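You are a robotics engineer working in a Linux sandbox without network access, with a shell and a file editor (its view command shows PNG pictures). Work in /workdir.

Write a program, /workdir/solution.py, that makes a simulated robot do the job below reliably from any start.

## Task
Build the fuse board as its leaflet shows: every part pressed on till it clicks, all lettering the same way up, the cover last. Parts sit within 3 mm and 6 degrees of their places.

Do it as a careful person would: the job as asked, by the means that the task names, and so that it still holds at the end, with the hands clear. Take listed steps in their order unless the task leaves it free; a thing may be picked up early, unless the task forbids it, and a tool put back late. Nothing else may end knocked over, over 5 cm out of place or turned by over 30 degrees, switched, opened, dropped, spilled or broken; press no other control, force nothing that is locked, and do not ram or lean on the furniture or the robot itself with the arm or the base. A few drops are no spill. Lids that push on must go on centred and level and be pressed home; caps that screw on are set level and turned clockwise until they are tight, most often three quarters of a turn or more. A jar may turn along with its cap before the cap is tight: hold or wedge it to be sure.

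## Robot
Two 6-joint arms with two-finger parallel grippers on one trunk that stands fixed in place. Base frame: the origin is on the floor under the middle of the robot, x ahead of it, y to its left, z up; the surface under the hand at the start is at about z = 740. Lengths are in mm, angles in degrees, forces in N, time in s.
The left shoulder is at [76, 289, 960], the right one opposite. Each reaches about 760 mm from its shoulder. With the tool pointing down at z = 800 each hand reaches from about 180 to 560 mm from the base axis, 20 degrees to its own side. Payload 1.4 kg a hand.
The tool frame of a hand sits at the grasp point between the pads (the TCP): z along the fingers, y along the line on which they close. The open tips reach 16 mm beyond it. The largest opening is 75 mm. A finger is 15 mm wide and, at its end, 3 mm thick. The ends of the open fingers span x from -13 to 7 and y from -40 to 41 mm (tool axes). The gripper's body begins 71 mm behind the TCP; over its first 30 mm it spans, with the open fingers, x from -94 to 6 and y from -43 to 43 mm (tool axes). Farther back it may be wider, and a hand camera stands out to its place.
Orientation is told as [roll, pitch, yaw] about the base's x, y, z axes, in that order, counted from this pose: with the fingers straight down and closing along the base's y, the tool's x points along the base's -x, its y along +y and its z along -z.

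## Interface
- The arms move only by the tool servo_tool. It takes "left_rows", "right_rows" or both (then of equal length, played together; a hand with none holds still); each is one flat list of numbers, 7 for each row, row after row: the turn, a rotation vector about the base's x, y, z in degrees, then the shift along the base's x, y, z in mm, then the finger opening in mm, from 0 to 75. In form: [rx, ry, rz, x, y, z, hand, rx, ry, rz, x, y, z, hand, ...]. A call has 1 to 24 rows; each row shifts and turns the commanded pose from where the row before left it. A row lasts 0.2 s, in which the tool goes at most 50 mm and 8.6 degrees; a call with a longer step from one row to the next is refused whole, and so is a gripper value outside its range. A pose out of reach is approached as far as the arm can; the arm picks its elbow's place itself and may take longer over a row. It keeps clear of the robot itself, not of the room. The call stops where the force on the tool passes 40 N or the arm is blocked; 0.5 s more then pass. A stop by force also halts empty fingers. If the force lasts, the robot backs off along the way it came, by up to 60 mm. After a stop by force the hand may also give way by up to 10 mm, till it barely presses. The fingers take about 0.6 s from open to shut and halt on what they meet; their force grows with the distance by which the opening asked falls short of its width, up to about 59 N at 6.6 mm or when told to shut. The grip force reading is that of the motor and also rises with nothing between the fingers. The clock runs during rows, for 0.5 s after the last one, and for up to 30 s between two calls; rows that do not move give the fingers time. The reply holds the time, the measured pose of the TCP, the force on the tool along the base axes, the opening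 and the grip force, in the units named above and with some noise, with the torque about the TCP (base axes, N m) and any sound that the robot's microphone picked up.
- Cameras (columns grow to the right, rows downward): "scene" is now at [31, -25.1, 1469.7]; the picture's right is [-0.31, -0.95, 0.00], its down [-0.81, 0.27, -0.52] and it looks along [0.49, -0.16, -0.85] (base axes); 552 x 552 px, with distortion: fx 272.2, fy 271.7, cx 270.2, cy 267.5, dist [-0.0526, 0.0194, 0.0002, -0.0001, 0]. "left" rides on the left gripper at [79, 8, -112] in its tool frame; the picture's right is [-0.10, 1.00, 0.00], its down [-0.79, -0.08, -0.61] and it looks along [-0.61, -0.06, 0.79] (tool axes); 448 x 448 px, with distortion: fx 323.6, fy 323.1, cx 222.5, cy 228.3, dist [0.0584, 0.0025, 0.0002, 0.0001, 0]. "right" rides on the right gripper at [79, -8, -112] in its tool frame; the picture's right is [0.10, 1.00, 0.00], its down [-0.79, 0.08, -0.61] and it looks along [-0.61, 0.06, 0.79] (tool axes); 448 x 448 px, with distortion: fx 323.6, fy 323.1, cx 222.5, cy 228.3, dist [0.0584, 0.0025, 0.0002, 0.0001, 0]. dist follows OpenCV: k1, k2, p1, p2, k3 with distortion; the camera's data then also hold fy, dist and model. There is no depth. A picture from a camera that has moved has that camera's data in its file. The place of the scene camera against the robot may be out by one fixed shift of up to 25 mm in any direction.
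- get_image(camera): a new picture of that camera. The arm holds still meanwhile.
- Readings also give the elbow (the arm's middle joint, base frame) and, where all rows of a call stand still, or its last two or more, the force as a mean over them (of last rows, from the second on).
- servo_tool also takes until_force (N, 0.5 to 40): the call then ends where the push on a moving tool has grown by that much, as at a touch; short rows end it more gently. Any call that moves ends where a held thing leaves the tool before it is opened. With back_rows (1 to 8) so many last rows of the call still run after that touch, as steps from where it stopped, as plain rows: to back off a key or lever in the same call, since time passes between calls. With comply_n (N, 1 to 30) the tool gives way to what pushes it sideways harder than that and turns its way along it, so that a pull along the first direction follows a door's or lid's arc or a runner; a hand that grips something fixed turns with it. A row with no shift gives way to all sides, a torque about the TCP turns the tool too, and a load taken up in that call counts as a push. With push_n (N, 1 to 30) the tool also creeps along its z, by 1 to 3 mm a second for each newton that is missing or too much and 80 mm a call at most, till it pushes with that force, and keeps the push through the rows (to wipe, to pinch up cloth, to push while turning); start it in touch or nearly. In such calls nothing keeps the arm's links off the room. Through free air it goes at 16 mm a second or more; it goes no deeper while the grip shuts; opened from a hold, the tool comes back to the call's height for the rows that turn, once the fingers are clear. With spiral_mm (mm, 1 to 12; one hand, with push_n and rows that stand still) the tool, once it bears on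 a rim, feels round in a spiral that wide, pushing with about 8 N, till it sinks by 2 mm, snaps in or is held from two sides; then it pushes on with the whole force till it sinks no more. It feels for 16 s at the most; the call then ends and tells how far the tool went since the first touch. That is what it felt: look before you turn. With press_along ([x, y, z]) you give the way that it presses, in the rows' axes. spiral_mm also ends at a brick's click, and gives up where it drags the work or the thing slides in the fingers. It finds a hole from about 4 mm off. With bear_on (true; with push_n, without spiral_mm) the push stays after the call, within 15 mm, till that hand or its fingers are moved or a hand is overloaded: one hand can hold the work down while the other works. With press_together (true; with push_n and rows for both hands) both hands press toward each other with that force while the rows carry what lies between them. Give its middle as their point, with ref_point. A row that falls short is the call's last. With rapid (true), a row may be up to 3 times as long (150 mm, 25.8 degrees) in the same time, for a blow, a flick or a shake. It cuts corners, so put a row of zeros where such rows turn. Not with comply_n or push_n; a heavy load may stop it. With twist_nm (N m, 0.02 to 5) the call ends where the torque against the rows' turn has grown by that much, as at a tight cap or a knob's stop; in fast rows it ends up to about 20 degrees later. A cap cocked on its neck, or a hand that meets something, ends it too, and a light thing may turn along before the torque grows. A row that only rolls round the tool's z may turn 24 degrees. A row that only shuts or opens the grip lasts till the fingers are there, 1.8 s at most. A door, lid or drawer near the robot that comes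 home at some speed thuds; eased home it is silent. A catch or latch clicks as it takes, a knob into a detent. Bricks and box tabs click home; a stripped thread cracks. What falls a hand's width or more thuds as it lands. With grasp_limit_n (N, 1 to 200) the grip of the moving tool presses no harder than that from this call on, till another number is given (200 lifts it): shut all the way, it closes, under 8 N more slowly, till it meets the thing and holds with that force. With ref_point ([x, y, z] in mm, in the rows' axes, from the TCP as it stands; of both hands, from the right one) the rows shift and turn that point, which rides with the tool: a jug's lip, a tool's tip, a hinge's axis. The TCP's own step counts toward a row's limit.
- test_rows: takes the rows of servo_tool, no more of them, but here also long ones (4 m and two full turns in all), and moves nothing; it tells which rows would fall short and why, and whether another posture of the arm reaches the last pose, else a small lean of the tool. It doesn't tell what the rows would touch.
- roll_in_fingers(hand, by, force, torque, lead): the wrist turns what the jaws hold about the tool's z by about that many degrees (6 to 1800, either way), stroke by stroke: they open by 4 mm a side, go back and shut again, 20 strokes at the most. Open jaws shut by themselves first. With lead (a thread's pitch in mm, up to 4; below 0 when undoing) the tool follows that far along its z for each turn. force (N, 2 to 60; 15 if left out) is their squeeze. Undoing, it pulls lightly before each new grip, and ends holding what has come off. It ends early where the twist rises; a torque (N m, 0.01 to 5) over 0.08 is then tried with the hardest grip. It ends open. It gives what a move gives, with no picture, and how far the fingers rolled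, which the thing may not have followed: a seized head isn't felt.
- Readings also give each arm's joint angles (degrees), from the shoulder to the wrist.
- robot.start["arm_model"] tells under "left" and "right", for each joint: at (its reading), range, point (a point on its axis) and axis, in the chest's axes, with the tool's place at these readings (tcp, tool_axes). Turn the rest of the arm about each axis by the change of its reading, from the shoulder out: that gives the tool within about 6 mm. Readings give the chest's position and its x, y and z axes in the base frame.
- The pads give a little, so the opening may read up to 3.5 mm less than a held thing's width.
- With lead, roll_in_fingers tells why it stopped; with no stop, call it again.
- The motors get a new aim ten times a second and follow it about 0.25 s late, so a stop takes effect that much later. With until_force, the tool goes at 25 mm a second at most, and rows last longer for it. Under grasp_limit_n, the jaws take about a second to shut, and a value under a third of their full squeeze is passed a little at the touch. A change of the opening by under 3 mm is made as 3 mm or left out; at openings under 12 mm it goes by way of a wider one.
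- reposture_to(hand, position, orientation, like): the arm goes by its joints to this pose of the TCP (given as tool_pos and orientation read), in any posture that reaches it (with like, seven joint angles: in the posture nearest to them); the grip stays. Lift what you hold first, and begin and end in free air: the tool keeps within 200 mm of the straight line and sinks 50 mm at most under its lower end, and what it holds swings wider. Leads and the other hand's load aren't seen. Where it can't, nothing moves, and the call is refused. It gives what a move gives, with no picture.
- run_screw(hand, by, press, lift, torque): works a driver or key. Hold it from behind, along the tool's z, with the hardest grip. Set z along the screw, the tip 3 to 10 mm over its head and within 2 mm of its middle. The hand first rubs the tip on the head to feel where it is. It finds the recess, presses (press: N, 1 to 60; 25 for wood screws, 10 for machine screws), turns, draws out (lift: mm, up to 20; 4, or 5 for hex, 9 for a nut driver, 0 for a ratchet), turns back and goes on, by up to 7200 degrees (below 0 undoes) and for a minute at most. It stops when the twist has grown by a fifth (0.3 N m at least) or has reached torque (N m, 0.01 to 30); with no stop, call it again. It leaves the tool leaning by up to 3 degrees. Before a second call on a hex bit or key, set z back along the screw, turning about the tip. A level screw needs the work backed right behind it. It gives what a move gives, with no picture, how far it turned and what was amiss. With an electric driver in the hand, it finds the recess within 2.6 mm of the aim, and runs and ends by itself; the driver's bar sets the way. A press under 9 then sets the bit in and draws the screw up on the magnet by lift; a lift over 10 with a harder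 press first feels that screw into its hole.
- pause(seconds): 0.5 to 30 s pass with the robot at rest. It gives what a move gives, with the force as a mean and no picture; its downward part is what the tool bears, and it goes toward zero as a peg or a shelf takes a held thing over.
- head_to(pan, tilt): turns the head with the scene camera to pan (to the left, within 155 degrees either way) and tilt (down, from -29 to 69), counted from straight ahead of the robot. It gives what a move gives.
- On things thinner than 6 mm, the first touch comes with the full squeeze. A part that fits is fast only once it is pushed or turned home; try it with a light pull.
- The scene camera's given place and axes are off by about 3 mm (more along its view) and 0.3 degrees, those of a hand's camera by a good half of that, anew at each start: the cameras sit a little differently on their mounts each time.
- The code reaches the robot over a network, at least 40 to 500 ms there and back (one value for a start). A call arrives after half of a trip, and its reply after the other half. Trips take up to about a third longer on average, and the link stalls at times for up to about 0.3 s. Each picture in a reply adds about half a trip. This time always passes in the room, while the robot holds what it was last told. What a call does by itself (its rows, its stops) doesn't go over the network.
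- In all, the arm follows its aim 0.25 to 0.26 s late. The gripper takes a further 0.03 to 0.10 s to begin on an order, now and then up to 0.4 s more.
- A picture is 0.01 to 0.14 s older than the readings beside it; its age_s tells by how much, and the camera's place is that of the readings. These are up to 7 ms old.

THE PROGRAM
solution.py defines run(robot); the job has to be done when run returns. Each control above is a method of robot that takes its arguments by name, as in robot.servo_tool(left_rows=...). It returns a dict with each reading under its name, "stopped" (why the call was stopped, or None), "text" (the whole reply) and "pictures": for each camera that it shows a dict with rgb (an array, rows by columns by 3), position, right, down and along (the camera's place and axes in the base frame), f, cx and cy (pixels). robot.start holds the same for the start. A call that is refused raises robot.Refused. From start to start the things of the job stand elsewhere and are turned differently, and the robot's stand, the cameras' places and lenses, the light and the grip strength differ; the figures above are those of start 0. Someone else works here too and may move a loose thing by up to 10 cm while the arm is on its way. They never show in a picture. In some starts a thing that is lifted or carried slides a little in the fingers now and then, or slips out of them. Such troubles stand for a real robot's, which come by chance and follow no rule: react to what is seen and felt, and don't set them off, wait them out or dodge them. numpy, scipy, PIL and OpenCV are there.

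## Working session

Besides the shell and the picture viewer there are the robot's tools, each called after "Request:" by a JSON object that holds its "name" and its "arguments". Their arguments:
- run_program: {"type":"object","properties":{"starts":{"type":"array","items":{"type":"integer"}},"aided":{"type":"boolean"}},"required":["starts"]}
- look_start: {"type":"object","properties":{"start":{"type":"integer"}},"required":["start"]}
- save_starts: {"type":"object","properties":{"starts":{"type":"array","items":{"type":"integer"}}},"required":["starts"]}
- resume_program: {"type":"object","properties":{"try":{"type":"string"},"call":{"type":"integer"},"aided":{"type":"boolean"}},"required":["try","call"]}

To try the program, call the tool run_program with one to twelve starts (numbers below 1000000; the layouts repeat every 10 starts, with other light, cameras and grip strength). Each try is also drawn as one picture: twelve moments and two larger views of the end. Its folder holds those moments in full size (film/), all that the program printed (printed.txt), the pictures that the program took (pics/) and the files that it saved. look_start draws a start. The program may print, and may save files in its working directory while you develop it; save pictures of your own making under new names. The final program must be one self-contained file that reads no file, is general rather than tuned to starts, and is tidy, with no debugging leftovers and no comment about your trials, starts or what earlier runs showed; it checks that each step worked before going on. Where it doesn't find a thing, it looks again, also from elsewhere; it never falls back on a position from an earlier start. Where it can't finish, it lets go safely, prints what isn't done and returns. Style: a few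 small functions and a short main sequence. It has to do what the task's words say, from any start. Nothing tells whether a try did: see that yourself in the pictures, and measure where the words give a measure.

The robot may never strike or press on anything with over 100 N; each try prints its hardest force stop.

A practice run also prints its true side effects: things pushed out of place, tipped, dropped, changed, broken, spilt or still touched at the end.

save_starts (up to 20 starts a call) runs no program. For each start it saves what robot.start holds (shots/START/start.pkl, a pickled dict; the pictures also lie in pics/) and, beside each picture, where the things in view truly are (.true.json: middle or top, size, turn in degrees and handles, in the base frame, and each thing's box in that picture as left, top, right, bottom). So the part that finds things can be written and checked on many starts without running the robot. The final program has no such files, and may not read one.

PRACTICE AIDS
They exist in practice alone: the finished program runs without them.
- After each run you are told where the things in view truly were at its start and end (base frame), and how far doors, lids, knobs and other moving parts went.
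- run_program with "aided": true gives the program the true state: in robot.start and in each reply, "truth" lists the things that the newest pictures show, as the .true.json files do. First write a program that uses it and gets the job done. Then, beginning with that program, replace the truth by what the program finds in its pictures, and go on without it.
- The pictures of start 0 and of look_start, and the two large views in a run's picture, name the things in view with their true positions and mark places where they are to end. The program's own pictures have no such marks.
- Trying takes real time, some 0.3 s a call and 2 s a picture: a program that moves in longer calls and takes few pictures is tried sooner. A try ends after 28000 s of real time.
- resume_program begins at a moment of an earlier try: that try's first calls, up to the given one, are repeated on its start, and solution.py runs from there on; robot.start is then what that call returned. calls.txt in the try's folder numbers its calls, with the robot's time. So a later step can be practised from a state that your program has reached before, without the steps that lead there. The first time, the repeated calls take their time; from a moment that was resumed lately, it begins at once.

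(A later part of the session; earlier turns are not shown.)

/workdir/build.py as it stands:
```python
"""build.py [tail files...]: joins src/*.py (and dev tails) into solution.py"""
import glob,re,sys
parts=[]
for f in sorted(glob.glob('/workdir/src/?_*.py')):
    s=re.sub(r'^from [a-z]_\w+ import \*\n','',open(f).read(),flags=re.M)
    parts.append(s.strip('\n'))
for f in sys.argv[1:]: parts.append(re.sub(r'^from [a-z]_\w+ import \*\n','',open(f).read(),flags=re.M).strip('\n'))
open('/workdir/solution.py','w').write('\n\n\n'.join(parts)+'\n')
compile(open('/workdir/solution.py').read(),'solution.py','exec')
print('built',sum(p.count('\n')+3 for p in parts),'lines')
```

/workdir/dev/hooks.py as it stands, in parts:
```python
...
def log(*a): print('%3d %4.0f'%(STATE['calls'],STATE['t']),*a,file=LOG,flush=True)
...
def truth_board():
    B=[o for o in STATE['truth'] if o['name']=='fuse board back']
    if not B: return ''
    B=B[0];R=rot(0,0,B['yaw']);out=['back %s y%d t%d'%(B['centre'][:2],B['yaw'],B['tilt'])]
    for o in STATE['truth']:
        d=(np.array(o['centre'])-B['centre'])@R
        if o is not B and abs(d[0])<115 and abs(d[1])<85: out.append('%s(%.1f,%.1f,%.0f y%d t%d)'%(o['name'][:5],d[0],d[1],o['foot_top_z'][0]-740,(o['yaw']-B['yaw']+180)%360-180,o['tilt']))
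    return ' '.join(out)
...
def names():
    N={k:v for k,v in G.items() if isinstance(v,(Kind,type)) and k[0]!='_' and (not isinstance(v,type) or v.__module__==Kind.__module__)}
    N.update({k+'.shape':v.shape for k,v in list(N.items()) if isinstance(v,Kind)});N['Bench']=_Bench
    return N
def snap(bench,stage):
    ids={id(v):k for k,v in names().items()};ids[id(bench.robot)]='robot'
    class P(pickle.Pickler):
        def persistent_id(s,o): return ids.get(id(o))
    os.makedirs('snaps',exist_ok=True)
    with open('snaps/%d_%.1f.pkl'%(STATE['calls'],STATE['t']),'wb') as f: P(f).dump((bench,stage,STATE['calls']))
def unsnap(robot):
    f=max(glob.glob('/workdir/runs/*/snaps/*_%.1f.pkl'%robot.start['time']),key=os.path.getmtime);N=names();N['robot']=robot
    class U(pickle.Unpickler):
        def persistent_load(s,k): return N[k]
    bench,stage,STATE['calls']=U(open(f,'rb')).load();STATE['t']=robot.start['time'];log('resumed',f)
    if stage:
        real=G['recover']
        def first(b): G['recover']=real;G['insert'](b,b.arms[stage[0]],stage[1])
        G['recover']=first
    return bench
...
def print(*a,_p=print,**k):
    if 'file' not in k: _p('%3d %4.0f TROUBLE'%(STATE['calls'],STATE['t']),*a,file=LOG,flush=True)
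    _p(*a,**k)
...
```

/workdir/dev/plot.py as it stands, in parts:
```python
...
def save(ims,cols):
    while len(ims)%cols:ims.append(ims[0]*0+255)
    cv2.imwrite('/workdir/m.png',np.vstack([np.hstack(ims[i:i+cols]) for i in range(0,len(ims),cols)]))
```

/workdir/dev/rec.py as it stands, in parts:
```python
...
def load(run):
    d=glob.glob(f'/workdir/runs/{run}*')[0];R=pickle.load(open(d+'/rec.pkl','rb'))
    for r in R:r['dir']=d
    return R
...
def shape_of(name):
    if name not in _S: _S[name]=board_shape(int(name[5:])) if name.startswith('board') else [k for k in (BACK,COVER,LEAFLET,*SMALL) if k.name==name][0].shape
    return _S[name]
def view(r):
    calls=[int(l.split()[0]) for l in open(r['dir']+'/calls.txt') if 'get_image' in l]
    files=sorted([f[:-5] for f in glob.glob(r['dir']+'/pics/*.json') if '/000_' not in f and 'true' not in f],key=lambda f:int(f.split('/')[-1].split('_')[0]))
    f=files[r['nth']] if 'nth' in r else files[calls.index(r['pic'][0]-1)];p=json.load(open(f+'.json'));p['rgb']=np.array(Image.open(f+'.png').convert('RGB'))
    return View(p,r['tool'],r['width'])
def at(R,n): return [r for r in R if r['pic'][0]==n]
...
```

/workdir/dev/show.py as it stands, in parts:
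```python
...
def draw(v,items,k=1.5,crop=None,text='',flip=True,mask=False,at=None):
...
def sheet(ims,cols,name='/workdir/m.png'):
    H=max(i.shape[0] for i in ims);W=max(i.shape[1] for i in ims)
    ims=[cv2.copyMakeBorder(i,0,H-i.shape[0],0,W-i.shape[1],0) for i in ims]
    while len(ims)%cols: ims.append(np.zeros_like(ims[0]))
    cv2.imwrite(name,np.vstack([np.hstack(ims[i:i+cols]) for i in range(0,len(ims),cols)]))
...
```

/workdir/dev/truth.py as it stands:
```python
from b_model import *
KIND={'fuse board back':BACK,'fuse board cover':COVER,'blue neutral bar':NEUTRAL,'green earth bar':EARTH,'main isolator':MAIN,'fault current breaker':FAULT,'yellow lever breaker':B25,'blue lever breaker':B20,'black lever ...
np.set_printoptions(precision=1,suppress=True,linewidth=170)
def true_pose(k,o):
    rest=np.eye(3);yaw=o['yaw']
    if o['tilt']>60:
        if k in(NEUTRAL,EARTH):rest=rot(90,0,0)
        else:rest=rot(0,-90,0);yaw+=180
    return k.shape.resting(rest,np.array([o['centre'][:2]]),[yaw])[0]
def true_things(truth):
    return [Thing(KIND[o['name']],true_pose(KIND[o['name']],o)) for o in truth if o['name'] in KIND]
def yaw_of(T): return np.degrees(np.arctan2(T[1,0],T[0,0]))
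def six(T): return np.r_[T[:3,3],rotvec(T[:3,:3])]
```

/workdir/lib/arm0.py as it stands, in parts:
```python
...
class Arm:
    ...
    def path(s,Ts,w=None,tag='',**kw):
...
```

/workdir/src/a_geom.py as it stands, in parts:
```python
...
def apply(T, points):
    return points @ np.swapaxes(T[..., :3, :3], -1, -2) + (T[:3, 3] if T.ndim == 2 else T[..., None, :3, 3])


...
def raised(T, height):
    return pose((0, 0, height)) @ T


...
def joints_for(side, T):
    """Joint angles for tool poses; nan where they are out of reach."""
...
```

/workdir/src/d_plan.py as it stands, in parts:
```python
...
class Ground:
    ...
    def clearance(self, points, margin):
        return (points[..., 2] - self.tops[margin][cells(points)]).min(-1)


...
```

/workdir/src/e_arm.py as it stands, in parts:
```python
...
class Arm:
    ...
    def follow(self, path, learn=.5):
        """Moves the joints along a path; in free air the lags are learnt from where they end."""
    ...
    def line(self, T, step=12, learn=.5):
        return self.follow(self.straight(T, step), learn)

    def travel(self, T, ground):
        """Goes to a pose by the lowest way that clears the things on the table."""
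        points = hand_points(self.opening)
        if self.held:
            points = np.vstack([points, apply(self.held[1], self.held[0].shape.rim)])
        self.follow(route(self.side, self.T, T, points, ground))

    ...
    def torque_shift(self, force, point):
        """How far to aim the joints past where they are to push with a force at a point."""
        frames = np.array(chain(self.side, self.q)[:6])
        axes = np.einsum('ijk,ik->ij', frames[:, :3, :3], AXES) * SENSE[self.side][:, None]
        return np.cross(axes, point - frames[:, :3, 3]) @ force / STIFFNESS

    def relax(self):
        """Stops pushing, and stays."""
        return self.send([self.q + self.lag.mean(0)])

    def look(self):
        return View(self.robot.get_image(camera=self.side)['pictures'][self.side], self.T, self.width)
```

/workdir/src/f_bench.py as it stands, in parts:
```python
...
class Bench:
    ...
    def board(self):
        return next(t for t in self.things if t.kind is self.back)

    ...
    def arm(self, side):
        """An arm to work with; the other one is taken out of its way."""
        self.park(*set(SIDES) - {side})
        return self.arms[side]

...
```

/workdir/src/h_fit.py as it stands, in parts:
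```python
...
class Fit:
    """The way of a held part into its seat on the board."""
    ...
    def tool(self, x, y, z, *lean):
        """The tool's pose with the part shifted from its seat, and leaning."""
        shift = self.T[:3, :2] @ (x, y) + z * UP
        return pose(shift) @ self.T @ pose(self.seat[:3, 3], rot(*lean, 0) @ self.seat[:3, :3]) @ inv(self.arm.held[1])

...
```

View /workdir/m.png

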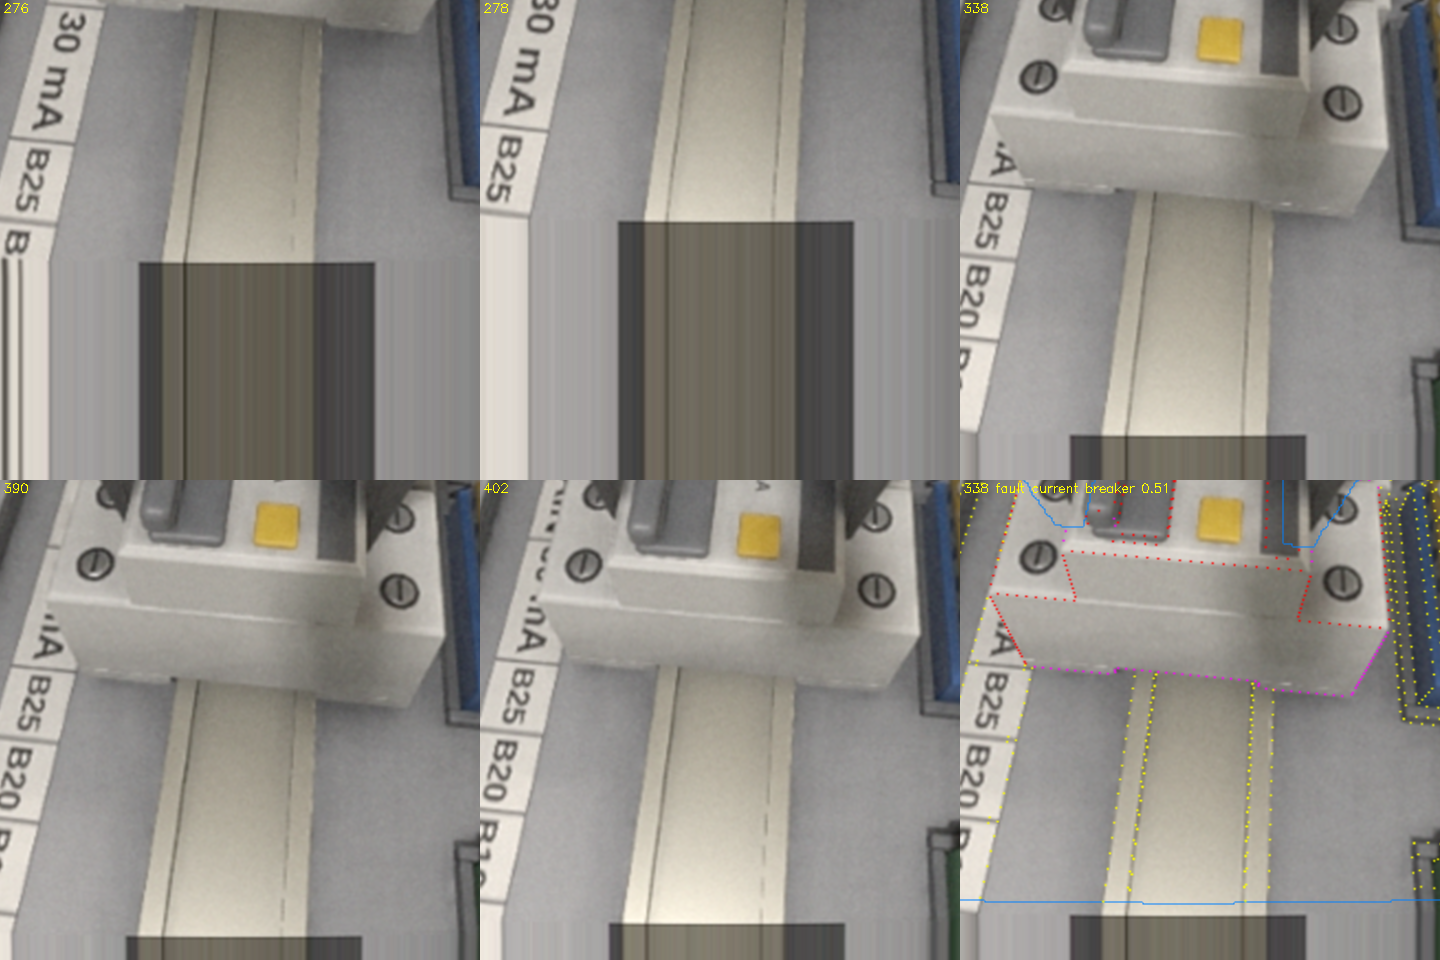

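```bash
cd /workdir; cat > dev/x2.py <<'E'
WAYS=dict(
 A=[(6,0,24,0,1.5,0,0,0),(0,0,23,0,1.5,-.5,0,0),(0,-2.5,9,5,1.5,-.5,0,0),(0,-2.5,4,5,1,-.5,0,-.5),(0,.5,3.5,5,1,-.5,2,-.7),(0,0,1.5,0,0,-.5,1.5,-2),(0,0,1.5,0,0,0,0,-3)],
 B=[(6,0,24,0,1.5,0,0,0),(0,0,23,0,1.5,-.5,0,0),(0,-2.5,9,5,1.5,-.5,0,0),(0,-2.5,4.5,5,1,-.5,0,0),(0,.5,3.5,5,1,-.5,1,-.3),(0,0,1.5,0,0,-.5,1,-1.5),(0,0,1.5,0,0,0,0,-3)])
def slide(self,way):
    steps=[step for a,b in itertools.pairwise(way) for step in np.linspace(a,b,4)[1:]]
    point=(self.T@self.seat)[:3,3]
    return self.arm.follow([joints_for(self.arm.side,self.tool(*s[:5]))+self.arm.torque_shift(self.board.T[:3,:3]@s[5:],point) for s in steps],0)
def insert(bench,arm,goal):
    global VERBOSE
    VERBOSE=0
    fit, ground = Fit(bench, arm, goal), bench.ground()
    start=np.array(WAYS['A'][0][:5],float)
    above = start + (0, 0, max(10, 8 - ground.clearance(apply(goal, arm.held[0].shape.rim), 16) - start[2]), 0, 0)
    arm.travel(fit.tool(*above), ground)
    fit.look((10, 3), 40)
    arm.line(fit.tool(*above))
    for name in 'AABBAABB':
        way=np.array(WAYS[name],float)
        arm.line(fit.tool(*start));o=fit.look()
        if name=='A' and STATE.setdefault('n',0)<1:
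            STATE['n']+=1
            for k in range(len(way)-1): slide(fit,way[k:k+2]);print('   step',k+1,fit.look())
        else: slide(fit,way)
        print(name,o,'->',fit.look(),truth_board()[:26])
        arm.relax();arm.line(raised(arm.T,20),5,0)
    bench.steps.clear()
E
python3 build.py dev/truth.py dev/hooks.py dev/x2.py; ls runs/024*/snaps
```

```text
built 1342 lines
102_266.8.pkl
118_294.2.pkl
123_307.8.pkl
146_359.1.pkl
163_396.8.pkl
187_448.8.pkl
209_497.0.pkl
225_522.7.pkl
242_557.5.pkl
259_596.8.pkl
271_618.1.pkl
2_1.7.pkl
300_667.5.pkl
318_710.4.pkl
330_735.2.pkl
365_804.8.pkl
376_824.3.pkl
411_886.9.pkl
424_913.2.pkl
60_166.9.pkl
80_209.9.pkl
```

Request:
{"name": "resume_program", "arguments": {"try": "024_start28", "call": 424, "aided": true}}

```text
start 28: the program ran to its end; ended at 914 s after 0 calls; force stops 0; side effects: wf breaker0 is still touched; picture: runs/025_start28/film.png
truly, at the start (base frame, mm): fuse board back middle [409.0, -131.0, 752.0], turned -85.0 degrees; blue neutral bar middle [544.0, -35.0, 746.0], turned -70.0 degrees; green earth bar middle [272.0, -206.0, 746.0], turned -108.0 degrees; main isolator middle [539.0, -502.0, 758.0], turned -68.0 degrees; fault current breaker middle [501.0, -314.0, 758.0], turned 124.0 degrees; yellow lever breaker middle [269.0, 92.0, 778.0], turned -104.0 degrees; blue lever breaker middle [425.0, 80.0, 778.0], turned -73.0 degrees; black lever breaker middle [527.0, 45.0, 778.0], turned -80.0 degrees; black lever breaker middle [419.0, 22.0, 778.0], turned -93.0 degrees; green lever breaker middle [472.0, 156.0, 778.0], turned -63.0 degrees; green lever breaker middle [375.0, 162.0, 778.0], turned -98.0 degrees; fuse board cover middle [329.0, -420.0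, 771.0], turned -101.0 degrees; screw foot middle [355.0, 410.0, 766.0], turned -90.0 degrees; screw foot middle [355.0, 330.0, 766.0], turned -90.0 degrees; screw foot middle [435.0, 410.0, 766.0], turned -90.0 degrees; thick pine block middle [395.0, 370.0, 753.0], turned -90.0 degrees
truly, at the end (base frame, mm): fuse board back middle [411.0, -131.0, 752.0], turned -85.0 degrees; yellow lever breaker middle [275.0, 92.0, 811.0], turned -105.0 degrees; blue lever breaker middle [425.0, 80.0, 778.0], turned -73.0 degrees; black lever breaker middle [527.0, 45.0, 778.0], turned -80.0 degrees; green lever breaker middle [472.0, 156.0, 778.0], turned -63.0 degrees; green lever breaker middle [375.0, 162.0, 778.0], turned -98.0 degrees; fuse board cover middle [298.0, -365.0, 771.0], turned -101.0 degrees; screw foot middle [355.0, 330.0, 766.0], turned -90.0 degrees; screw foot middle [355.0, 410.0, 766.0], turned -90.0 degrees; screw foot middle [435.0, 330.0, 766.0], turned -90.0 degrees; thick pine block middle [395.0, 370.0, 753.0], turned -90.0 degrees; screw foot middle [435.0, 410.0, 766.0], turned -90.0 degrees; leg socket middle [530.0, 317.0, 759.0], turned -93.0 degrees; cabinet floor panel middle [414.0, 650.0, 749.0], turned -90.0 degrees; leg socket middle [540.0, 410.0, 759.0], turned -71.0 degrees
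  ~~~~~^^^^^^^
  File "solution.py", line 1300, in Bench
    def Bench(robot): return unsnap(robot) if robot.start['time']>0 else _Bench(robot)
                             ~~~~~~^^^^^^^
  File "solution.py", line 1290, in unsnap
    f=max(glob.glob('/workdir/runs/*/snaps/*_%.1f.pkl'%robot.start['time']),key=os.path.getmtime);N=names();N['robot']=robot
ValueError: max() iterable argument is empty

calls 0 t 0 cpu 0
```

```bash
cd /workdir; sed -n 422,425p runs/024*/calls.txt; cat runs/025*/calls.txt | tail -3; cat runs/025*/log.txt | tail -12; cat > dev/x0.py <<'E'
def run(robot):
    import os,glob
    print(robot.start['time'],os.getcwd(),os.listdir('.'),glob.glob('/workdir/*'),glob.glob('/workdir/runs/024*/*'))
E
python3 build.py dev/x0.py
```

```text
422 911.5 s servo_tool
423 913.2 s servo_tool
424 913.4 s get_image
425 918.1 s servo_tool
422 911.5 s servo_tool
423 913.2 s servo_tool
424 913.4 s get_image
    f=max(glob.glob('/workdir/runs/*/snaps/*_%.1f.pkl'%robot.start['time']),key=os.path.getmtime);N=names();N['robot']=robot
ValueError: max() iterable argument is empty

  0    0 TROUBLE   ~~~~~^^^^^^^
  File "solution.py", line 1300, in Bench
    def Bench(robot): return unsnap(robot) if robot.start['time']>0 else _Bench(robot)
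                             ~~~~~~^^^^^^^
  File "solution.py", line 1290, in unsnap
    f=max(glob.glob('/workdir/runs/*/snaps/*_%.1f.pkl'%robot.start['time']),key=os.path.getmtime);N=names();N['robot']=robot
ValueError: max() iterable argument is empty

  0    0 TROUBLE calls 0 t 0 cpu 0
built 1202 lines
```

Request:
{"name": "resume_program", "arguments": {"try": "024_start28", "call": 424, "aided": true}}

```text
start 28: the program ran to its end; ended at 914 s after 0 calls; force stops 0; side effects: wf breaker0 is still touched; picture: runs/026_start28/film.png
truly, at the start (base frame, mm): fuse board back middle [409.0, -131.0, 752.0], turned -85.0 degrees; blue neutral bar middle [544.0, -35.0, 746.0], turned -70.0 degrees; green earth bar middle [272.0, -206.0, 746.0], turned -108.0 degrees; main isolator middle [539.0, -502.0, 758.0], turned -68.0 degrees; fault current breaker middle [501.0, -314.0, 758.0], turned 124.0 degrees; yellow lever breaker middle [269.0, 92.0, 778.0], turned -104.0 degrees; blue lever breaker middle [425.0, 80.0, 778.0], turned -73.0 degrees; black lever breaker middle [527.0, 45.0, 778.0], turned -80.0 degrees; black lever breaker middle [419.0, 22.0, 778.0], turned -93.0 degrees; green lever breaker middle [472.0, 156.0, 778.0], turned -63.0 degrees; green lever breaker middle [375.0, 162.0, 778.0], turned -98.0 degrees; fuse board cover middle [329.0, -420.0, 771.0], turned -101.0 degrees; screw foot middle [355.0, 410.0, 766.0], turned -90.0 degrees; screw foot middle [355.0, 330.0, 766.0], turned -90.0 degrees; screw foot middle [435.0, 410.0, 766.0], turned -90.0 degrees; thick pine block middle [395.0, 370.0, 753.0], turned -90.0 degrees
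truly, at the end (base frame, mm): fuse board back middle [411.0, -131.0, 752.0], turned -85.0 degrees; yellow lever breaker middle [275.0, 92.0, 811.0], turned -105.0 degrees; blue lever breaker middle [425.0, 80.0, 778.0], turned -73.0 degrees; black lever breaker middle [527.0, 45.0, 778.0], turned -80.0 degrees; green lever breaker middle [472.0, 156.0, 778.0], turned -63.0 degrees; green lever breaker middle [375.0, 162.0, 778.0], turned -98.0 degrees; fuse board cover middle [298.0, -365.0, 771.0], turned -101.0 degrees; screw foot middle [355.0, 330.0, 766.0], turned -90.0 degrees; screw foot middle [355.0, 410.0, 766.0], turned -90.0 degrees; screw foot middle [435.0, 330.0, 766.0], turned -90.0 degrees; thick pine block middle [395.0, 370.0, 753.0], turned -90.0 degrees; screw foot middle [435.0, 410.0, 766.0], turned -90.0 degrees; leg socket middle [530.0, 317.0, 759.0], turned -93.0 degrees; cabinet floor panel middle [414.0, 650.0, 749.0], turned -90.0 degrees; leg socket middle [540.0, 410.0, 759.0], turned -71.0 degrees
913.4 /workdir/runs/026_start28 ['.link', 'solution.py', 'printed.txt', 'pics'] ['/workdir/t.py', '/workdir/state.pkl', '/workdir/tools_list.py', '/workdir/kin0.py', '/workdir/src', '/workdir/m2.png', '/workdir/shots', '/workdir/solution.py', '/workdir/dev', '/workdir/mont.py', '/workdir/lib', '/workdir/build.py', '/workdir/pics', '/workdir/start0', '/workdir/runs', '/workdir/crop.py', '/workdir/m.png', '/workdir/tplan.py'] ['/workdir/runs/024_start28/log.txt', '/workdir/runs/024_start28/film', '/workdir/runs/024_start28/calls.txt', '/workdir/runs/024_start28/solution.py', '/workdir/runs/024_start28/rec.pkl', '/workdir/runs/024_start28/printed.txt', '/workdir/runs/024_start28/pics', '/workdir/runs/024_start28/snaps', '/workdir/runs/024_start28/film.png']
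```

```bash
cd /workdir; python3 - <<'E'
s=open('dev/hooks.py').read()
s=s.replace("f=max(glob.glob('/workdir/runs/*/snaps/*_%.1f.pkl'%robot.start['time']),key=os.path.getmtime)","f=max([f for f in glob.glob('/workdir/runs/*/snaps/*.pkl') if -.06<robot.start['time']-float(f[:-4].split('_')[-1])<1.2 and norm(np.load(f[:-3]+'npy')-robot.start['right_tool_pos'])<1.5],key=os.path.getmtime)")
s=s.replace("    with open('snaps/%d_%.1f.pkl'","    np.save('snaps/%d_%.1f.npy'%(STATE['calls'],STATE['t']),bench.arms['right'].T[:3,3])\n    with open('snaps/%d_%.1f.pkl'")
s=s.replace("and norm(np.load(f[:-3]+'npy')-robot.start['right_tool_pos'])<1.5]","and (not os.path.exists(f[:-3]+'npy') or norm(np.load(f[:-3]+'npy')-robot.start['right_tool_pos'])<2.5)]")
open('dev/hooks.py','w').write(s)
E
python3 build.py dev/truth.py dev/hooks.py dev/x2.py
```

```text
built 1343 lines
```

Request:
{"name": "resume_program", "arguments": {"try": "024_start28", "call": 424, "aided": true}}

```text
start 28: the program ran to its end; ended at 1148 s after 127 calls; force stops 0; side effects: wf breaker0 is still touched; picture: runs/027_start28/film.png
truly, at the start (base frame, mm): fuse board back middle [409.0, -131.0, 752.0], turned -85.0 degrees; blue neutral bar middle [544.0, -35.0, 746.0], turned -70.0 degrees; green earth bar middle [272.0, -206.0, 746.0], turned -108.0 degrees; main isolator middle [539.0, -502.0, 758.0], turned -68.0 degrees; fault current breaker middle [501.0, -314.0, 758.0], turned 124.0 degrees; yellow lever breaker middle [269.0, 92.0, 778.0], turned -104.0 degrees; blue lever breaker middle [425.0, 80.0, 778.0], turned -73.0 degrees; black lever breaker middle [527.0, 45.0, 778.0], turned -80.0 degrees; black lever breaker middle [419.0, 22.0, 778.0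], turned -93.0 degrees; green lever breaker middle [472.0, 156.0, 778.0], turned -63.0 degrees; green lever breaker middle [375.0, 162.0, 778.0], turned -98.0 degrees; fuse board cover middle [329.0, -420.0, 771.0], turned -101.0 degrees; screw foot middle [355.0, 410.0, 766.0], turned -90.0 degrees; screw foot middle [355.0, 330.0, 766.0], turned -90.0 degrees; screw foot middle [435.0, 410.0, 766.0], turned -90.0 degrees; thick pine block middle [395.0, 370.0, 753.0], turned -90.0 degrees
truly, at the end (base frame, mm): fuse board back middle [446.0, -120.0, 752.0], turned -80.0 degrees; blue neutral bar middle [497.0, -66.0, 757.0], turned 100.0 degrees; green earth bar middle [512.0, -155.0, 757.0], turned -81.0 degrees; main isolator middle [434.0, -49.0, 783.0], turned -80.0 degrees; fault current breaker middle [440.0, -85.0, 783.0], turned -80.0 degrees; yellow lever breaker middle [442.0, -119.0, 799.0], turned -81.0 degrees; blue lever breaker middle [425.0, 80.0, 778.0], turned -73.0 degrees; black lever breaker middle [527.0, 45.0, 778.0], turned -80.0 degrees; black lever breaker middle [419.0, 22.0, 778.0], turned -93.0 degrees; green lever breaker middle [472.0, 156.0, 778.0], turned -63.0 degrees; green lever breaker middle [375.0, 162.0, 778.0], turned -98.0 degrees; fuse board cover middle [298.0, -365.0, 771.0], turned -101.0 degrees; screw foot middle [355.0, 410.0, 766.0], turned -90.0 degrees; screw foot middle [355.0, 330.0, 766.0], turned -90.0 degrees; fuse board leaflet middle [734.0, -85.0, 873.0], turned -100.0 degrees; thick pine block middle [395.0, 370.0, 753.0], turned -90.0 degrees
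   step 1 [-1.1 -1.8 22.  -0.2  2.   0.2]
   step 2 [-1.2 -3.3  8.1  5.   2.  -0.2]
   step 3 [-0.3 -4.7  6.8  4.8  1.5 -0.1]
   step 4 [-1.3  6.   7.6  6.4  1.3 -0.1]
the board is not where it should be
the right arm stopped: stopped in row 6 (right hand): the held thing left the tool; the commanded pose is now the measured one
A [ 4.5 -1.9 20.3 -0.   2.2  0.3] -> [ 4.3  0.9 -0.5  0.6 -1.6  0.3] back [425.0, -125.0] y-84 
A [ 4.9  1.4 24.7  0.3  1.9 -0.7] -> [ 6.   0.7 -0.1  1.8 -1.5 -1.4] back [435.0, -123.0] y-82 
B [ 8.7 -3.1 21.2 -0.8  0.5 -0.2] -> [ 4.7  0.7 -0.2  0.8 -0.3 -0.4] back [436.0, -123.0] y-82 
B [ 3.5 -1.9 23.4 -0.4  1.5  0.4] -> [ 5.3  0.9 -0.7  0.7 -0.4 -0.3] back [436.0, -123.0] y-82 
A [ 3.9 -4.3 21.1 -1.4  1.2  0.2] -> [ 4.5  0.6 -0.   1.9 -0.4 -1.3] back [444.0, -121.0] y-81 
A [ 3.8  0.6 23.8 -0.2  1.6  0.6] -> [ 7.5  0.6 -0.3  0.2 -1.  -0.4] back [445.0, -121.0] y-81 
B [ 5.  -5.  17.7 -1.4  1.5  0.2] -> [ 5.7  0.7 -0.4  0.8 -0.4 -0.2] back [445.0, -120.0] y-80 
B [ 3.9 -2.5 22.  -0.7  1.3  0.2] -> [ 6.3  0.9 -0.6  0.8 -0.2 -0.2] back [446.0, -120.0] y-80 
calls 551 t 1147.8 cpu 16
```

```bash
cd /workdir; grep -v "match" runs/027*/log.txt | cut -c1-200 | sed 's/ \+/ /g; s/\[41.*green([^)]*)//' | head -30;  cd dev; python3 - <<'E'
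from rec import *
R=load('027');ps=sorted({r['pic'][0] for r in R});print(ps)
ims=[]
for n in ps[1:4]+ps[6:7]+ps[-2:]:
    r=at(R,n)[-1];v=view(r);ims.append(draw(v,[(shape_of(r['shape']),r['T'])],1.6,(560,520),at=(224,190),text=str(n)))
sheet(ims,3)
E
```

```text
424 913 resumed /workdir/runs/024_start28/snaps/424_913.2.pkl
426 918 off [13.6 -4.8 87.4 -1. 2.5 -0.4] 
429 922 off [10.6 -1.3 22. -0.1 1.7 -0.3] 
431 924 off [-1.1 -1.8 22. -0.2 2. 0.2] 
431 924 TROUBLE step 1 [-1.1 -1.8 22. -0.2 2. 0.2]
433 926 off [-1.2 -3.3 8.1 5. 2. -0.2] 
433 926 TROUBLE step 2 [-1.2 -3.3 8.1 5. 2. -0.2]
435 929 off [-0.3 -4.7 6.8 4.8 1.5 -0.1] 
435 929 TROUBLE step 3 [-0.3 -4.7 6.8 4.8 1.5 -0.1]
437 931 off [-1.3 6. 7.6 6.4 1.3 -0.1] 
437 931 TROUBLE step 4 [-1.3 6. 7.6 6.4 1.3 -0.1]
439 933 TROUBLE the board is not where it should be
439 933 PUT [266.8 90.5 740. ] yaw -104
441 940 let_go [265.1 89.7 815.3] [-0.9, 0.3, 3.5]
448 953 track lost [] shift [ 6.7 -2.5 -16.7] back [425.0, -125.0] y-84 t0 blue (-45.0,60.0,3 y-179 t0) green(44.6,60.7,3 y-1 t0) main (-71.4,-0.5,5 y0 t0) fault(-36.2,-0.2,5 y0 t0)
448 953 PICK yellow breaker [263.8 80.6] right y 22.5 lean 23
451 961 identify yellow breaker 0.67 [265.9 92.2 779.4] off [ 2.1 11.7] yaw -104 up 1.00 ['yellow leve [263.0, 81.0] y-107 t0 z740.0'] pic 451
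457 971 held w 44.3 [ 0.3 -1.9 0.4 -0.2 -0.1 -0.3]
458 974 !! servo_tool ['stopped in row 6 (right hand): the held thing left the tool; the commanded pose is now the measured one'] stopped in row 6 (right hand): the held thing left the tool; the c
458 974 TROUBLE the right arm stopped: stopped in row 6 (right hand): the held thing left the tool; the commanded pose is now the measured one
458 974 let_go [264.5 83.5 915.7] [0.9, 0.2, 0.6]
465 986 track lost [] shift [ 6.7 -2.5 -16.7] back [425.0, -125.0] y-84 t0 blue (-45.0,60.0,3 y-179 t0) green(44.6,60.7,3 y-1 t0) main (-71.4,-0.5,5 y0 t0) fault(-36.2,-0.2,5 y0 t0)
468 993 identify yellow breaker 0.72 [249.7 38.9 749.8] off [ 25.4 -32.6] yaw -19 up 0.00 ['yellow leve [250.0, 48.0] y82 t90 z740.0'] pic 468
472 1003 track lost [] shift [ 6.8 -3.3 -17.5] back [425.0, -125.0] y-84 t0 blue (-45.0,60.0,3 y-179 t0) green(44.6,60.7,3 y-1 t0) main (-71.4,-0.5,5 y0 t0) fault(-36.2,-0.2,5 y0 t0)
472 1003 PICK yellow breaker [253. 45.6] right y -60.0 lean 30
475 1013 identify yellow breaker 0.44 [251.4 60.3 750.2] off [-1.6 14.8] yaw 18 up -0.01 ['yellow leve [250.0, 48.0] y82 t90 z740.0'] pic 475
481 1022 held w 44.3 [-1.3 -1. 1.7 0.2 -0. -0.5]
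481 1022 PUT [ 488.7 -413.2 740. ] yaw -82
485 1034 let_go [ 488.5 -402.1 803.4] [-7.5, -1.4, 6.8]
492 1048 track lost [] shift [ 6.8 -3.3 -17.5] back [425.0, -125.0] y-84 t0 blue (-45.0,60.0,3 y-179 t0) green(44.6,60.7,3 y-1 t0) main (-71.4,-0.5,5 y0 t0) fault(-36.2,-0.2,5 y0 t0)
[426, 429, 431, 433, 435, 437, 439, 451, 453, 457, 468, 475, 477, 481, 494, 496, 500, 502, 505, 507, 511, 513, 517, 519, 523, 525, 529, 531, 535, 537, 541, 543, 547, 549]
```

View /workdir/m.png

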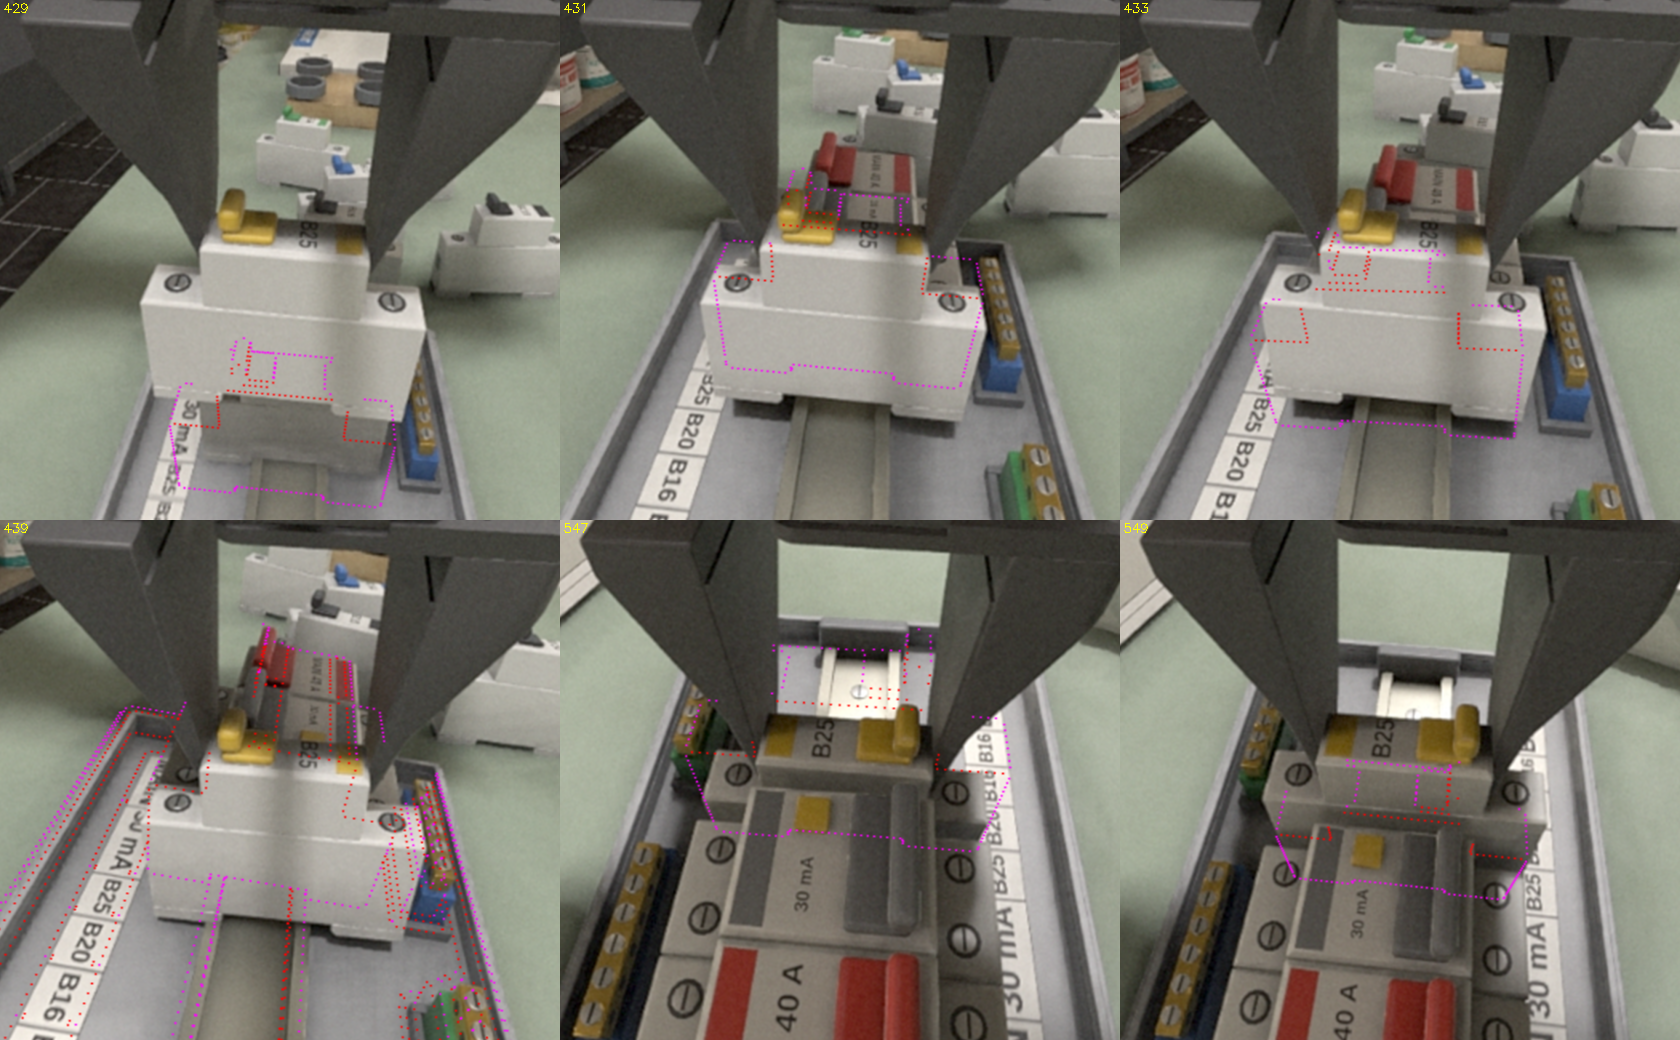

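```bash
cd /workdir; grep INSERT runs/027*/log.txt; ls runs/027*/snaps; ls runs/027*/pics | head; python3 - <<'E'
s=open('dev/x2.py').read()
a=s.index("    for name in")
s=s[:a]+'''    way=np.array(WAYS['B'],float)
    np.set_printoptions(precision=2)
    print('lag',arm.lag)
    for k in (2,3,4,5,6,7):
        arm.line(fit.tool(*start));o=fit.look()
        slide(fit,way[:k]);q=joints_for(arm.side,fit.tool(*way[k-1][:5]));d=arm.q-q;da=arm.aim-arm.q
        print(k,o[:3],'->',fit.look(),'q-plan',d,'aim-q',da)
        arm.relax();arm.line(raised(arm.T,24-way[k-1][2]),5,0)
    bench.steps.clear()
'''
open('dev/x2.py','w').write(s)
s=open('dev/rec.py').read()
s=s.replace("if '/000_' not in f and 'true' not in f]","if '/000_' not in f and 'true' not in f]")
open('dev/rec.py','w').write(s)
E
python3 build.py dev/truth.py dev/hooks.py dev/x2.py
```

```text
444_944.1.npy
444_944.1.pkl
461_977.4.npy
461_977.4.pkl
488_1038.1.npy
488_1038.1.pkl
477_right.json
477_right.png
479_right.json
479_right.png
482_right.json
482_right.png
484_right.json
484_right.png
486_right.json
486_right.png
built 1342 lines
```

```bash
cd /workdir; ls runs/027*/pics/*.json | wc -l; awk '$1>424' runs/027*/calls.txt | grep -c get_image;  awk '$1>424' runs/027*/calls.txt | grep get_image | head -3; ls runs/024*/pics/*.json | tail -12; grep get_image runs/024*/calls.txt | tail -11;  python3 build.py dev/truth.py dev/x2.py dev/hooks.py
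```

```text
39
38
426 918.2 s get_image
429 922.4 s get_image
431 924.5 s get_image
runs/024_start28/pics/461_right.json
runs/024_start28/pics/463_right.json
runs/024_start28/pics/467_right.json
runs/024_start28/pics/469_right.json
runs/024_start28/pics/472_right.json
runs/024_start28/pics/474_right.json
runs/024_start28/pics/478_right.json
runs/024_start28/pics/480_right.json
runs/024_start28/pics/485_right.json
runs/024_start28/pics/487_right.json
runs/024_start28/pics/491_right.json
runs/024_start28/pics/493_right.json
420 907.5 s get_image
424 913.4 s get_image
426 918.3 s get_image
429 922.5 s get_image
431 928.0 s get_image
435 932.7 s get_image
437 938.2 s get_image
441 942.6 s get_image
443 948.1 s get_image
447 952.6 s get_image
449 958.1 s get_image
built 1342 lines
```

Request:
{"name": "resume_program", "arguments": {"try": "027_start28", "call": 488, "aided": true}}

```text
start 28: the program ran to its end; ended at 1030 s after 0 calls; force stops 0; side effects: none; picture: runs/028_start28/film.png
truly, at the start (base frame, mm): fuse board back middle [409.0, -131.0, 752.0], turned -85.0 degrees; blue neutral bar middle [544.0, -35.0, 746.0], turned -70.0 degrees; green earth bar middle [272.0, -206.0, 746.0], turned -108.0 degrees; main isolator middle [539.0, -502.0, 758.0], turned -68.0 degrees; fault current breaker middle [501.0, -314.0, 758.0], turned 124.0 degrees; yellow lever breaker middle [269.0, 92.0, 778.0], turned -104.0 degrees; blue lever breaker middle [425.0, 80.0, 778.0], turned -73.0 degrees; black lever breaker middle [527.0, 45.0, 778.0], turned -80.0 degrees; black lever breaker middle [419.0, 22.0, 778.0], turned -93.0 degrees; green lever breaker middle [472.0, 156.0, 778.0], turned -63.0 degrees; green lever breaker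 middle [375.0, 162.0, 778.0], turned -98.0 degrees; fuse board cover middle [329.0, -420.0, 771.0], turned -101.0 degrees; screw foot middle [355.0, 410.0, 766.0], turned -90.0 degrees; screw foot middle [355.0, 330.0, 766.0], turned -90.0 degrees; screw foot middle [435.0, 410.0, 766.0], turned -90.0 degrees; thick pine block middle [395.0, 370.0, 753.0], turned -90.0 degrees
truly, at the end (base frame, mm): fuse board back middle [425.0, -125.0, 752.0], turned -84.0 degrees; blue neutral bar middle [480.0, -74.0, 757.0], turned 96.0 degrees; green earth bar middle [490.0, -164.0, 757.0], turned -85.0 degrees; main isolator middle [418.0, -54.0, 783.0], turned -84.0 degrees; fault current breaker middle [422.0, -89.0, 783.0], turned -84.0 degrees; blue lever breaker middle [425.0, 80.0, 778.0], turned -73.0 degrees; black lever breaker middle [527.0, 45.0, 778.0], turned -80.0 degrees; black lever breaker middle [419.0, 22.0, 778.0], turned -93.0 degrees; green lever breaker middle [472.0, 156.0, 778.0], turned -63.0 degrees; green lever breaker middle [375.0, 162.0, 778.0], turned -98.0 degrees; fuse board cover middle [295.0, -365.0, 771.0], turned -101.0 degrees; fuse board leaflet middle [734.0, -85.0, 873.0], turned -100.0 degrees; screw foot middle [355.0, 410.0, 766.0], turned -90.0 degrees; screw foot middle [355.0, 330.0, 766.0], turned -90.0 degrees; thick pine block middle [395.0, 370.0, 753.0], turned -90.0 degrees; screw foot middle [435.0, 410.0, 766.0], turned -90.0 degrees
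                    ~~~~~~^^^^^^^
  File "solution.py", line 1318, in unsnap
    f=max([f for f in glob.glob('/workdir/runs/*/snaps/*.pkl') if -.06<robot.start['time']-float(f[:-4].split('_')[-1])<1.2 and (not os.path.exists(f[:-3]+'npy') or norm(np.load(f[:-3]+'npy')-robot.start['right_tool_pos'])<2.5)],key=os.path.getmtime);N=names();N['robot']=robot
ValueError: max() iterable argument is empty

calls 0 t 0 cpu 0
```

```bash
cd /workdir; awk '$1>=456 && $1<=494' runs/027*/calls.txt | tr '\n' ';'; grep -n "TROUBLE\|INSERT\|let_go" runs/027*/log.txt | cut -c1-60 | sed -n 5,14p
```

```text
456 970.7 s servo_tool;457 970.9 s get_image;458 973.6 s servo_tool;459 974.4 s servo_tool;460 975.7 s servo_tool;461 977.4 s servo_tool;462 982.9 s servo_tool;463 985.0 s servo_tool;464 986.1 s head_to;465 986.3 s get_image;466 992.1 s servo_tool;467 993.2 s servo_tool;468 993.4 s get_image;469 1000.8 s servo_tool;470 1001.9 s servo_tool;471 1003.0 s head_to;472 1003.2 s get_image;473 1011.6 s servo_tool;474 1013.3 s servo_tool;475 1013.5 s get_image;476 1017.4 s servo_tool;477 1017.6 s get_image;478 1019.6 s servo_tool;479 1020.9 s servo_tool;480 1022.5 s servo_tool;481 1022.7 s get_image;482 1028.5 s servo_tool;483 1030.9 s servo_tool;484 1032.8 s servo_tool;485 1034.3 s servo_tool;486 1035.1 s servo_tool;487 1036.4 s servo_tool;488 1038.1 s servo_tool;489 1043.7 s servo_tool;490 1046.3 s servo_tool;491 1047.5 s head_to;492 1047.7 s get_image;493 1052.3 s servo_tool;494 1052.4 s get_image;25:439  933 TROUBLE the board is not where it should be
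27:441  940   let_go [265.1  89.7 815.3] [-0.9, 0.3, 3.5]
35:458  974 TROUBLE the right arm stopped: stopped in row 6 
36:458  974   let_go [264.5  83.5 915.7] [0.9, 0.2, 0.6]
46:485 1034   let_go [ 488.5 -402.1  803.4] [-7.5, -1.4, 6.8
62:507 1076 TROUBLE A [ 4.5 -1.9 20.3 -0.   2.2  0.3] -> [ 4
69:513 1086 TROUBLE A [ 4.9  1.4 24.7  0.3  1.9 -0.7] -> [ 6
76:519 1096 TROUBLE B [ 8.7 -3.1 21.2 -0.8  0.5 -0.2] -> [ 4
83:525 1106 TROUBLE B [ 3.5 -1.9 23.4 -0.4  1.5  0.4] -> [ 5
90:531 1115 TROUBLE A [ 3.9 -4.3 21.1 -1.4  1.2  0.2] -> [ 4
```

```bash
cd /workdir; diff <(head -488 runs/027*/calls.txt) runs/028*/calls.txt | sed -n '1,6p'; awk '$1>=424 && $1<=432' runs/028*/calls.txt | tr '\n' ';';  tail -3 runs/028*/calls.txt; python3 - <<'E'
s=open('dev/hooks.py').read()
a=s.index("    f=max([f for f");b=s.index(";N=names();N['robot']")
s=s[:a]+"    run,call=open('/workdir/dev/resume.txt').read().split();f=glob.glob(f'/workdir/runs/{run}*/snaps/{call}_*.pkl')[0]"+s[b:]
s=s.replace("    np.save('snaps/%d_%.1f.npy'%(STATE['calls'],STATE['t']),bench.arms['right'].T[:3,3])\n","")
s=s.replace("log('resumed',f)","log('resumed',f,bench.arms['right'].T[:3,3]-robot.start['right_tool_pos'])")
open('dev/hooks.py','w').write(s)
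E
echo 027 488 > dev/resume.txt; python3 build.py dev/truth.py dev/x2.py dev/hooks.py
```

```text
436,488c436,488
< 436 930.7 s servo_tool
< 437 930.9 s get_image
< 438 932.8 s servo_tool
< 439 933.0 s get_image
< 440 938.4 s servo_tool
424 913.4 s get_image;425 918.0 s servo_tool;426 918.2 s get_image;427 919.9 s servo_tool;428 922.2 s servo_tool;429 922.4 s get_image;430 924.3 s servo_tool;431 924.5 s get_image;432 926.5 s servo_tool;486 1027.2 s servo_tool
487 1028.7 s servo_tool
488 1030.3 s servo_tool
built 1341 lines
```

Request:
{"name": "resume_program", "arguments": {"try": "027_start28", "call": 488, "aided": true}}

```text
start 28: the program ran to its end; ended at 1112 s after 29 calls; force stops 0; side effects: none; picture: runs/029_start28/film.png
truly, at the start (base frame, mm): fuse board back middle [409.0, -131.0, 752.0], turned -85.0 degrees; blue neutral bar middle [544.0, -35.0, 746.0], turned -70.0 degrees; green earth bar middle [272.0, -206.0, 746.0], turned -108.0 degrees; main isolator middle [539.0, -502.0, 758.0], turned -68.0 degrees; fault current breaker middle [501.0, -314.0, 758.0], turned 124.0 degrees; yellow lever breaker middle [269.0, 92.0, 778.0], turned -104.0 degrees; blue lever breaker middle [425.0, 80.0, 778.0], turned -73.0 degrees; black lever breaker middle [527.0, 45.0, 778.0], turned -80.0 degrees; black lever breaker middle [419.0, 22.0, 778.0], turned -93.0 degrees; green lever breaker middle [472.0, 156.0, 778.0], turned -63.0 degrees; green lever breaker middle [375.0, 162.0, 778.0], turned -98.0 degrees; fuse board cover middle [329.0, -420.0, 771.0], turned -101.0 degrees; screw foot middle [355.0, 410.0, 766.0], turned -90.0 degrees; screw foot middle [355.0, 330.0, 766.0], turned -90.0 degrees; screw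 foot middle [435.0, 410.0, 766.0], turned -90.0 degrees; thick pine block middle [395.0, 370.0, 753.0], turned -90.0 degrees
truly, at the end (base frame, mm): fuse board back middle [425.0, -125.0, 752.0], turned -84.0 degrees; blue neutral bar middle [480.0, -74.0, 757.0], turned 96.0 degrees; green earth bar middle [490.0, -164.0, 757.0], turned -85.0 degrees; main isolator middle [418.0, -54.0, 783.0], turned -84.0 degrees; fault current breaker middle [422.0, -89.0, 783.0], turned -84.0 degrees; yellow lever breaker middle [411.0, -348.0, 773.0], turned 169.0 degrees; blue lever breaker middle [425.0, 80.0, 778.0], turned -73.0 degrees; black lever breaker middle [527.0, 45.0, 778.0], turned -80.0 degrees; black lever breaker middle [419.0, 22.0, 778.0], turned -93.0 degrees; green lever breaker middle [472.0, 156.0, 778.0], turned -63.0 degrees; green lever breaker middle [375.0, 162.0, 778.0], turned -98.0 degrees; fuse board cover middle [295.0, -365.0, 771.0], turned -101.0 degrees; screw foot middle [355.0, 410.0, 766.0], turned -90.0 degrees; screw foot middle [355.0, 330.0, 766.0], turned -90.0 degrees; thick pine block middle [395.0, 370.0, 753.0], turned -90.0 degrees; screw foot middle [435.0, 410.0, 766.0], turned -90.0 degrees
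the right arm fell short
the yellow breaker is not as expected
the yellow breaker is not as expected
calls 517 t 1111.2 cpu 15
```

```bash
cd /workdir; echo 024 424 > dev/resume.txt
```

```text
(no output)
```

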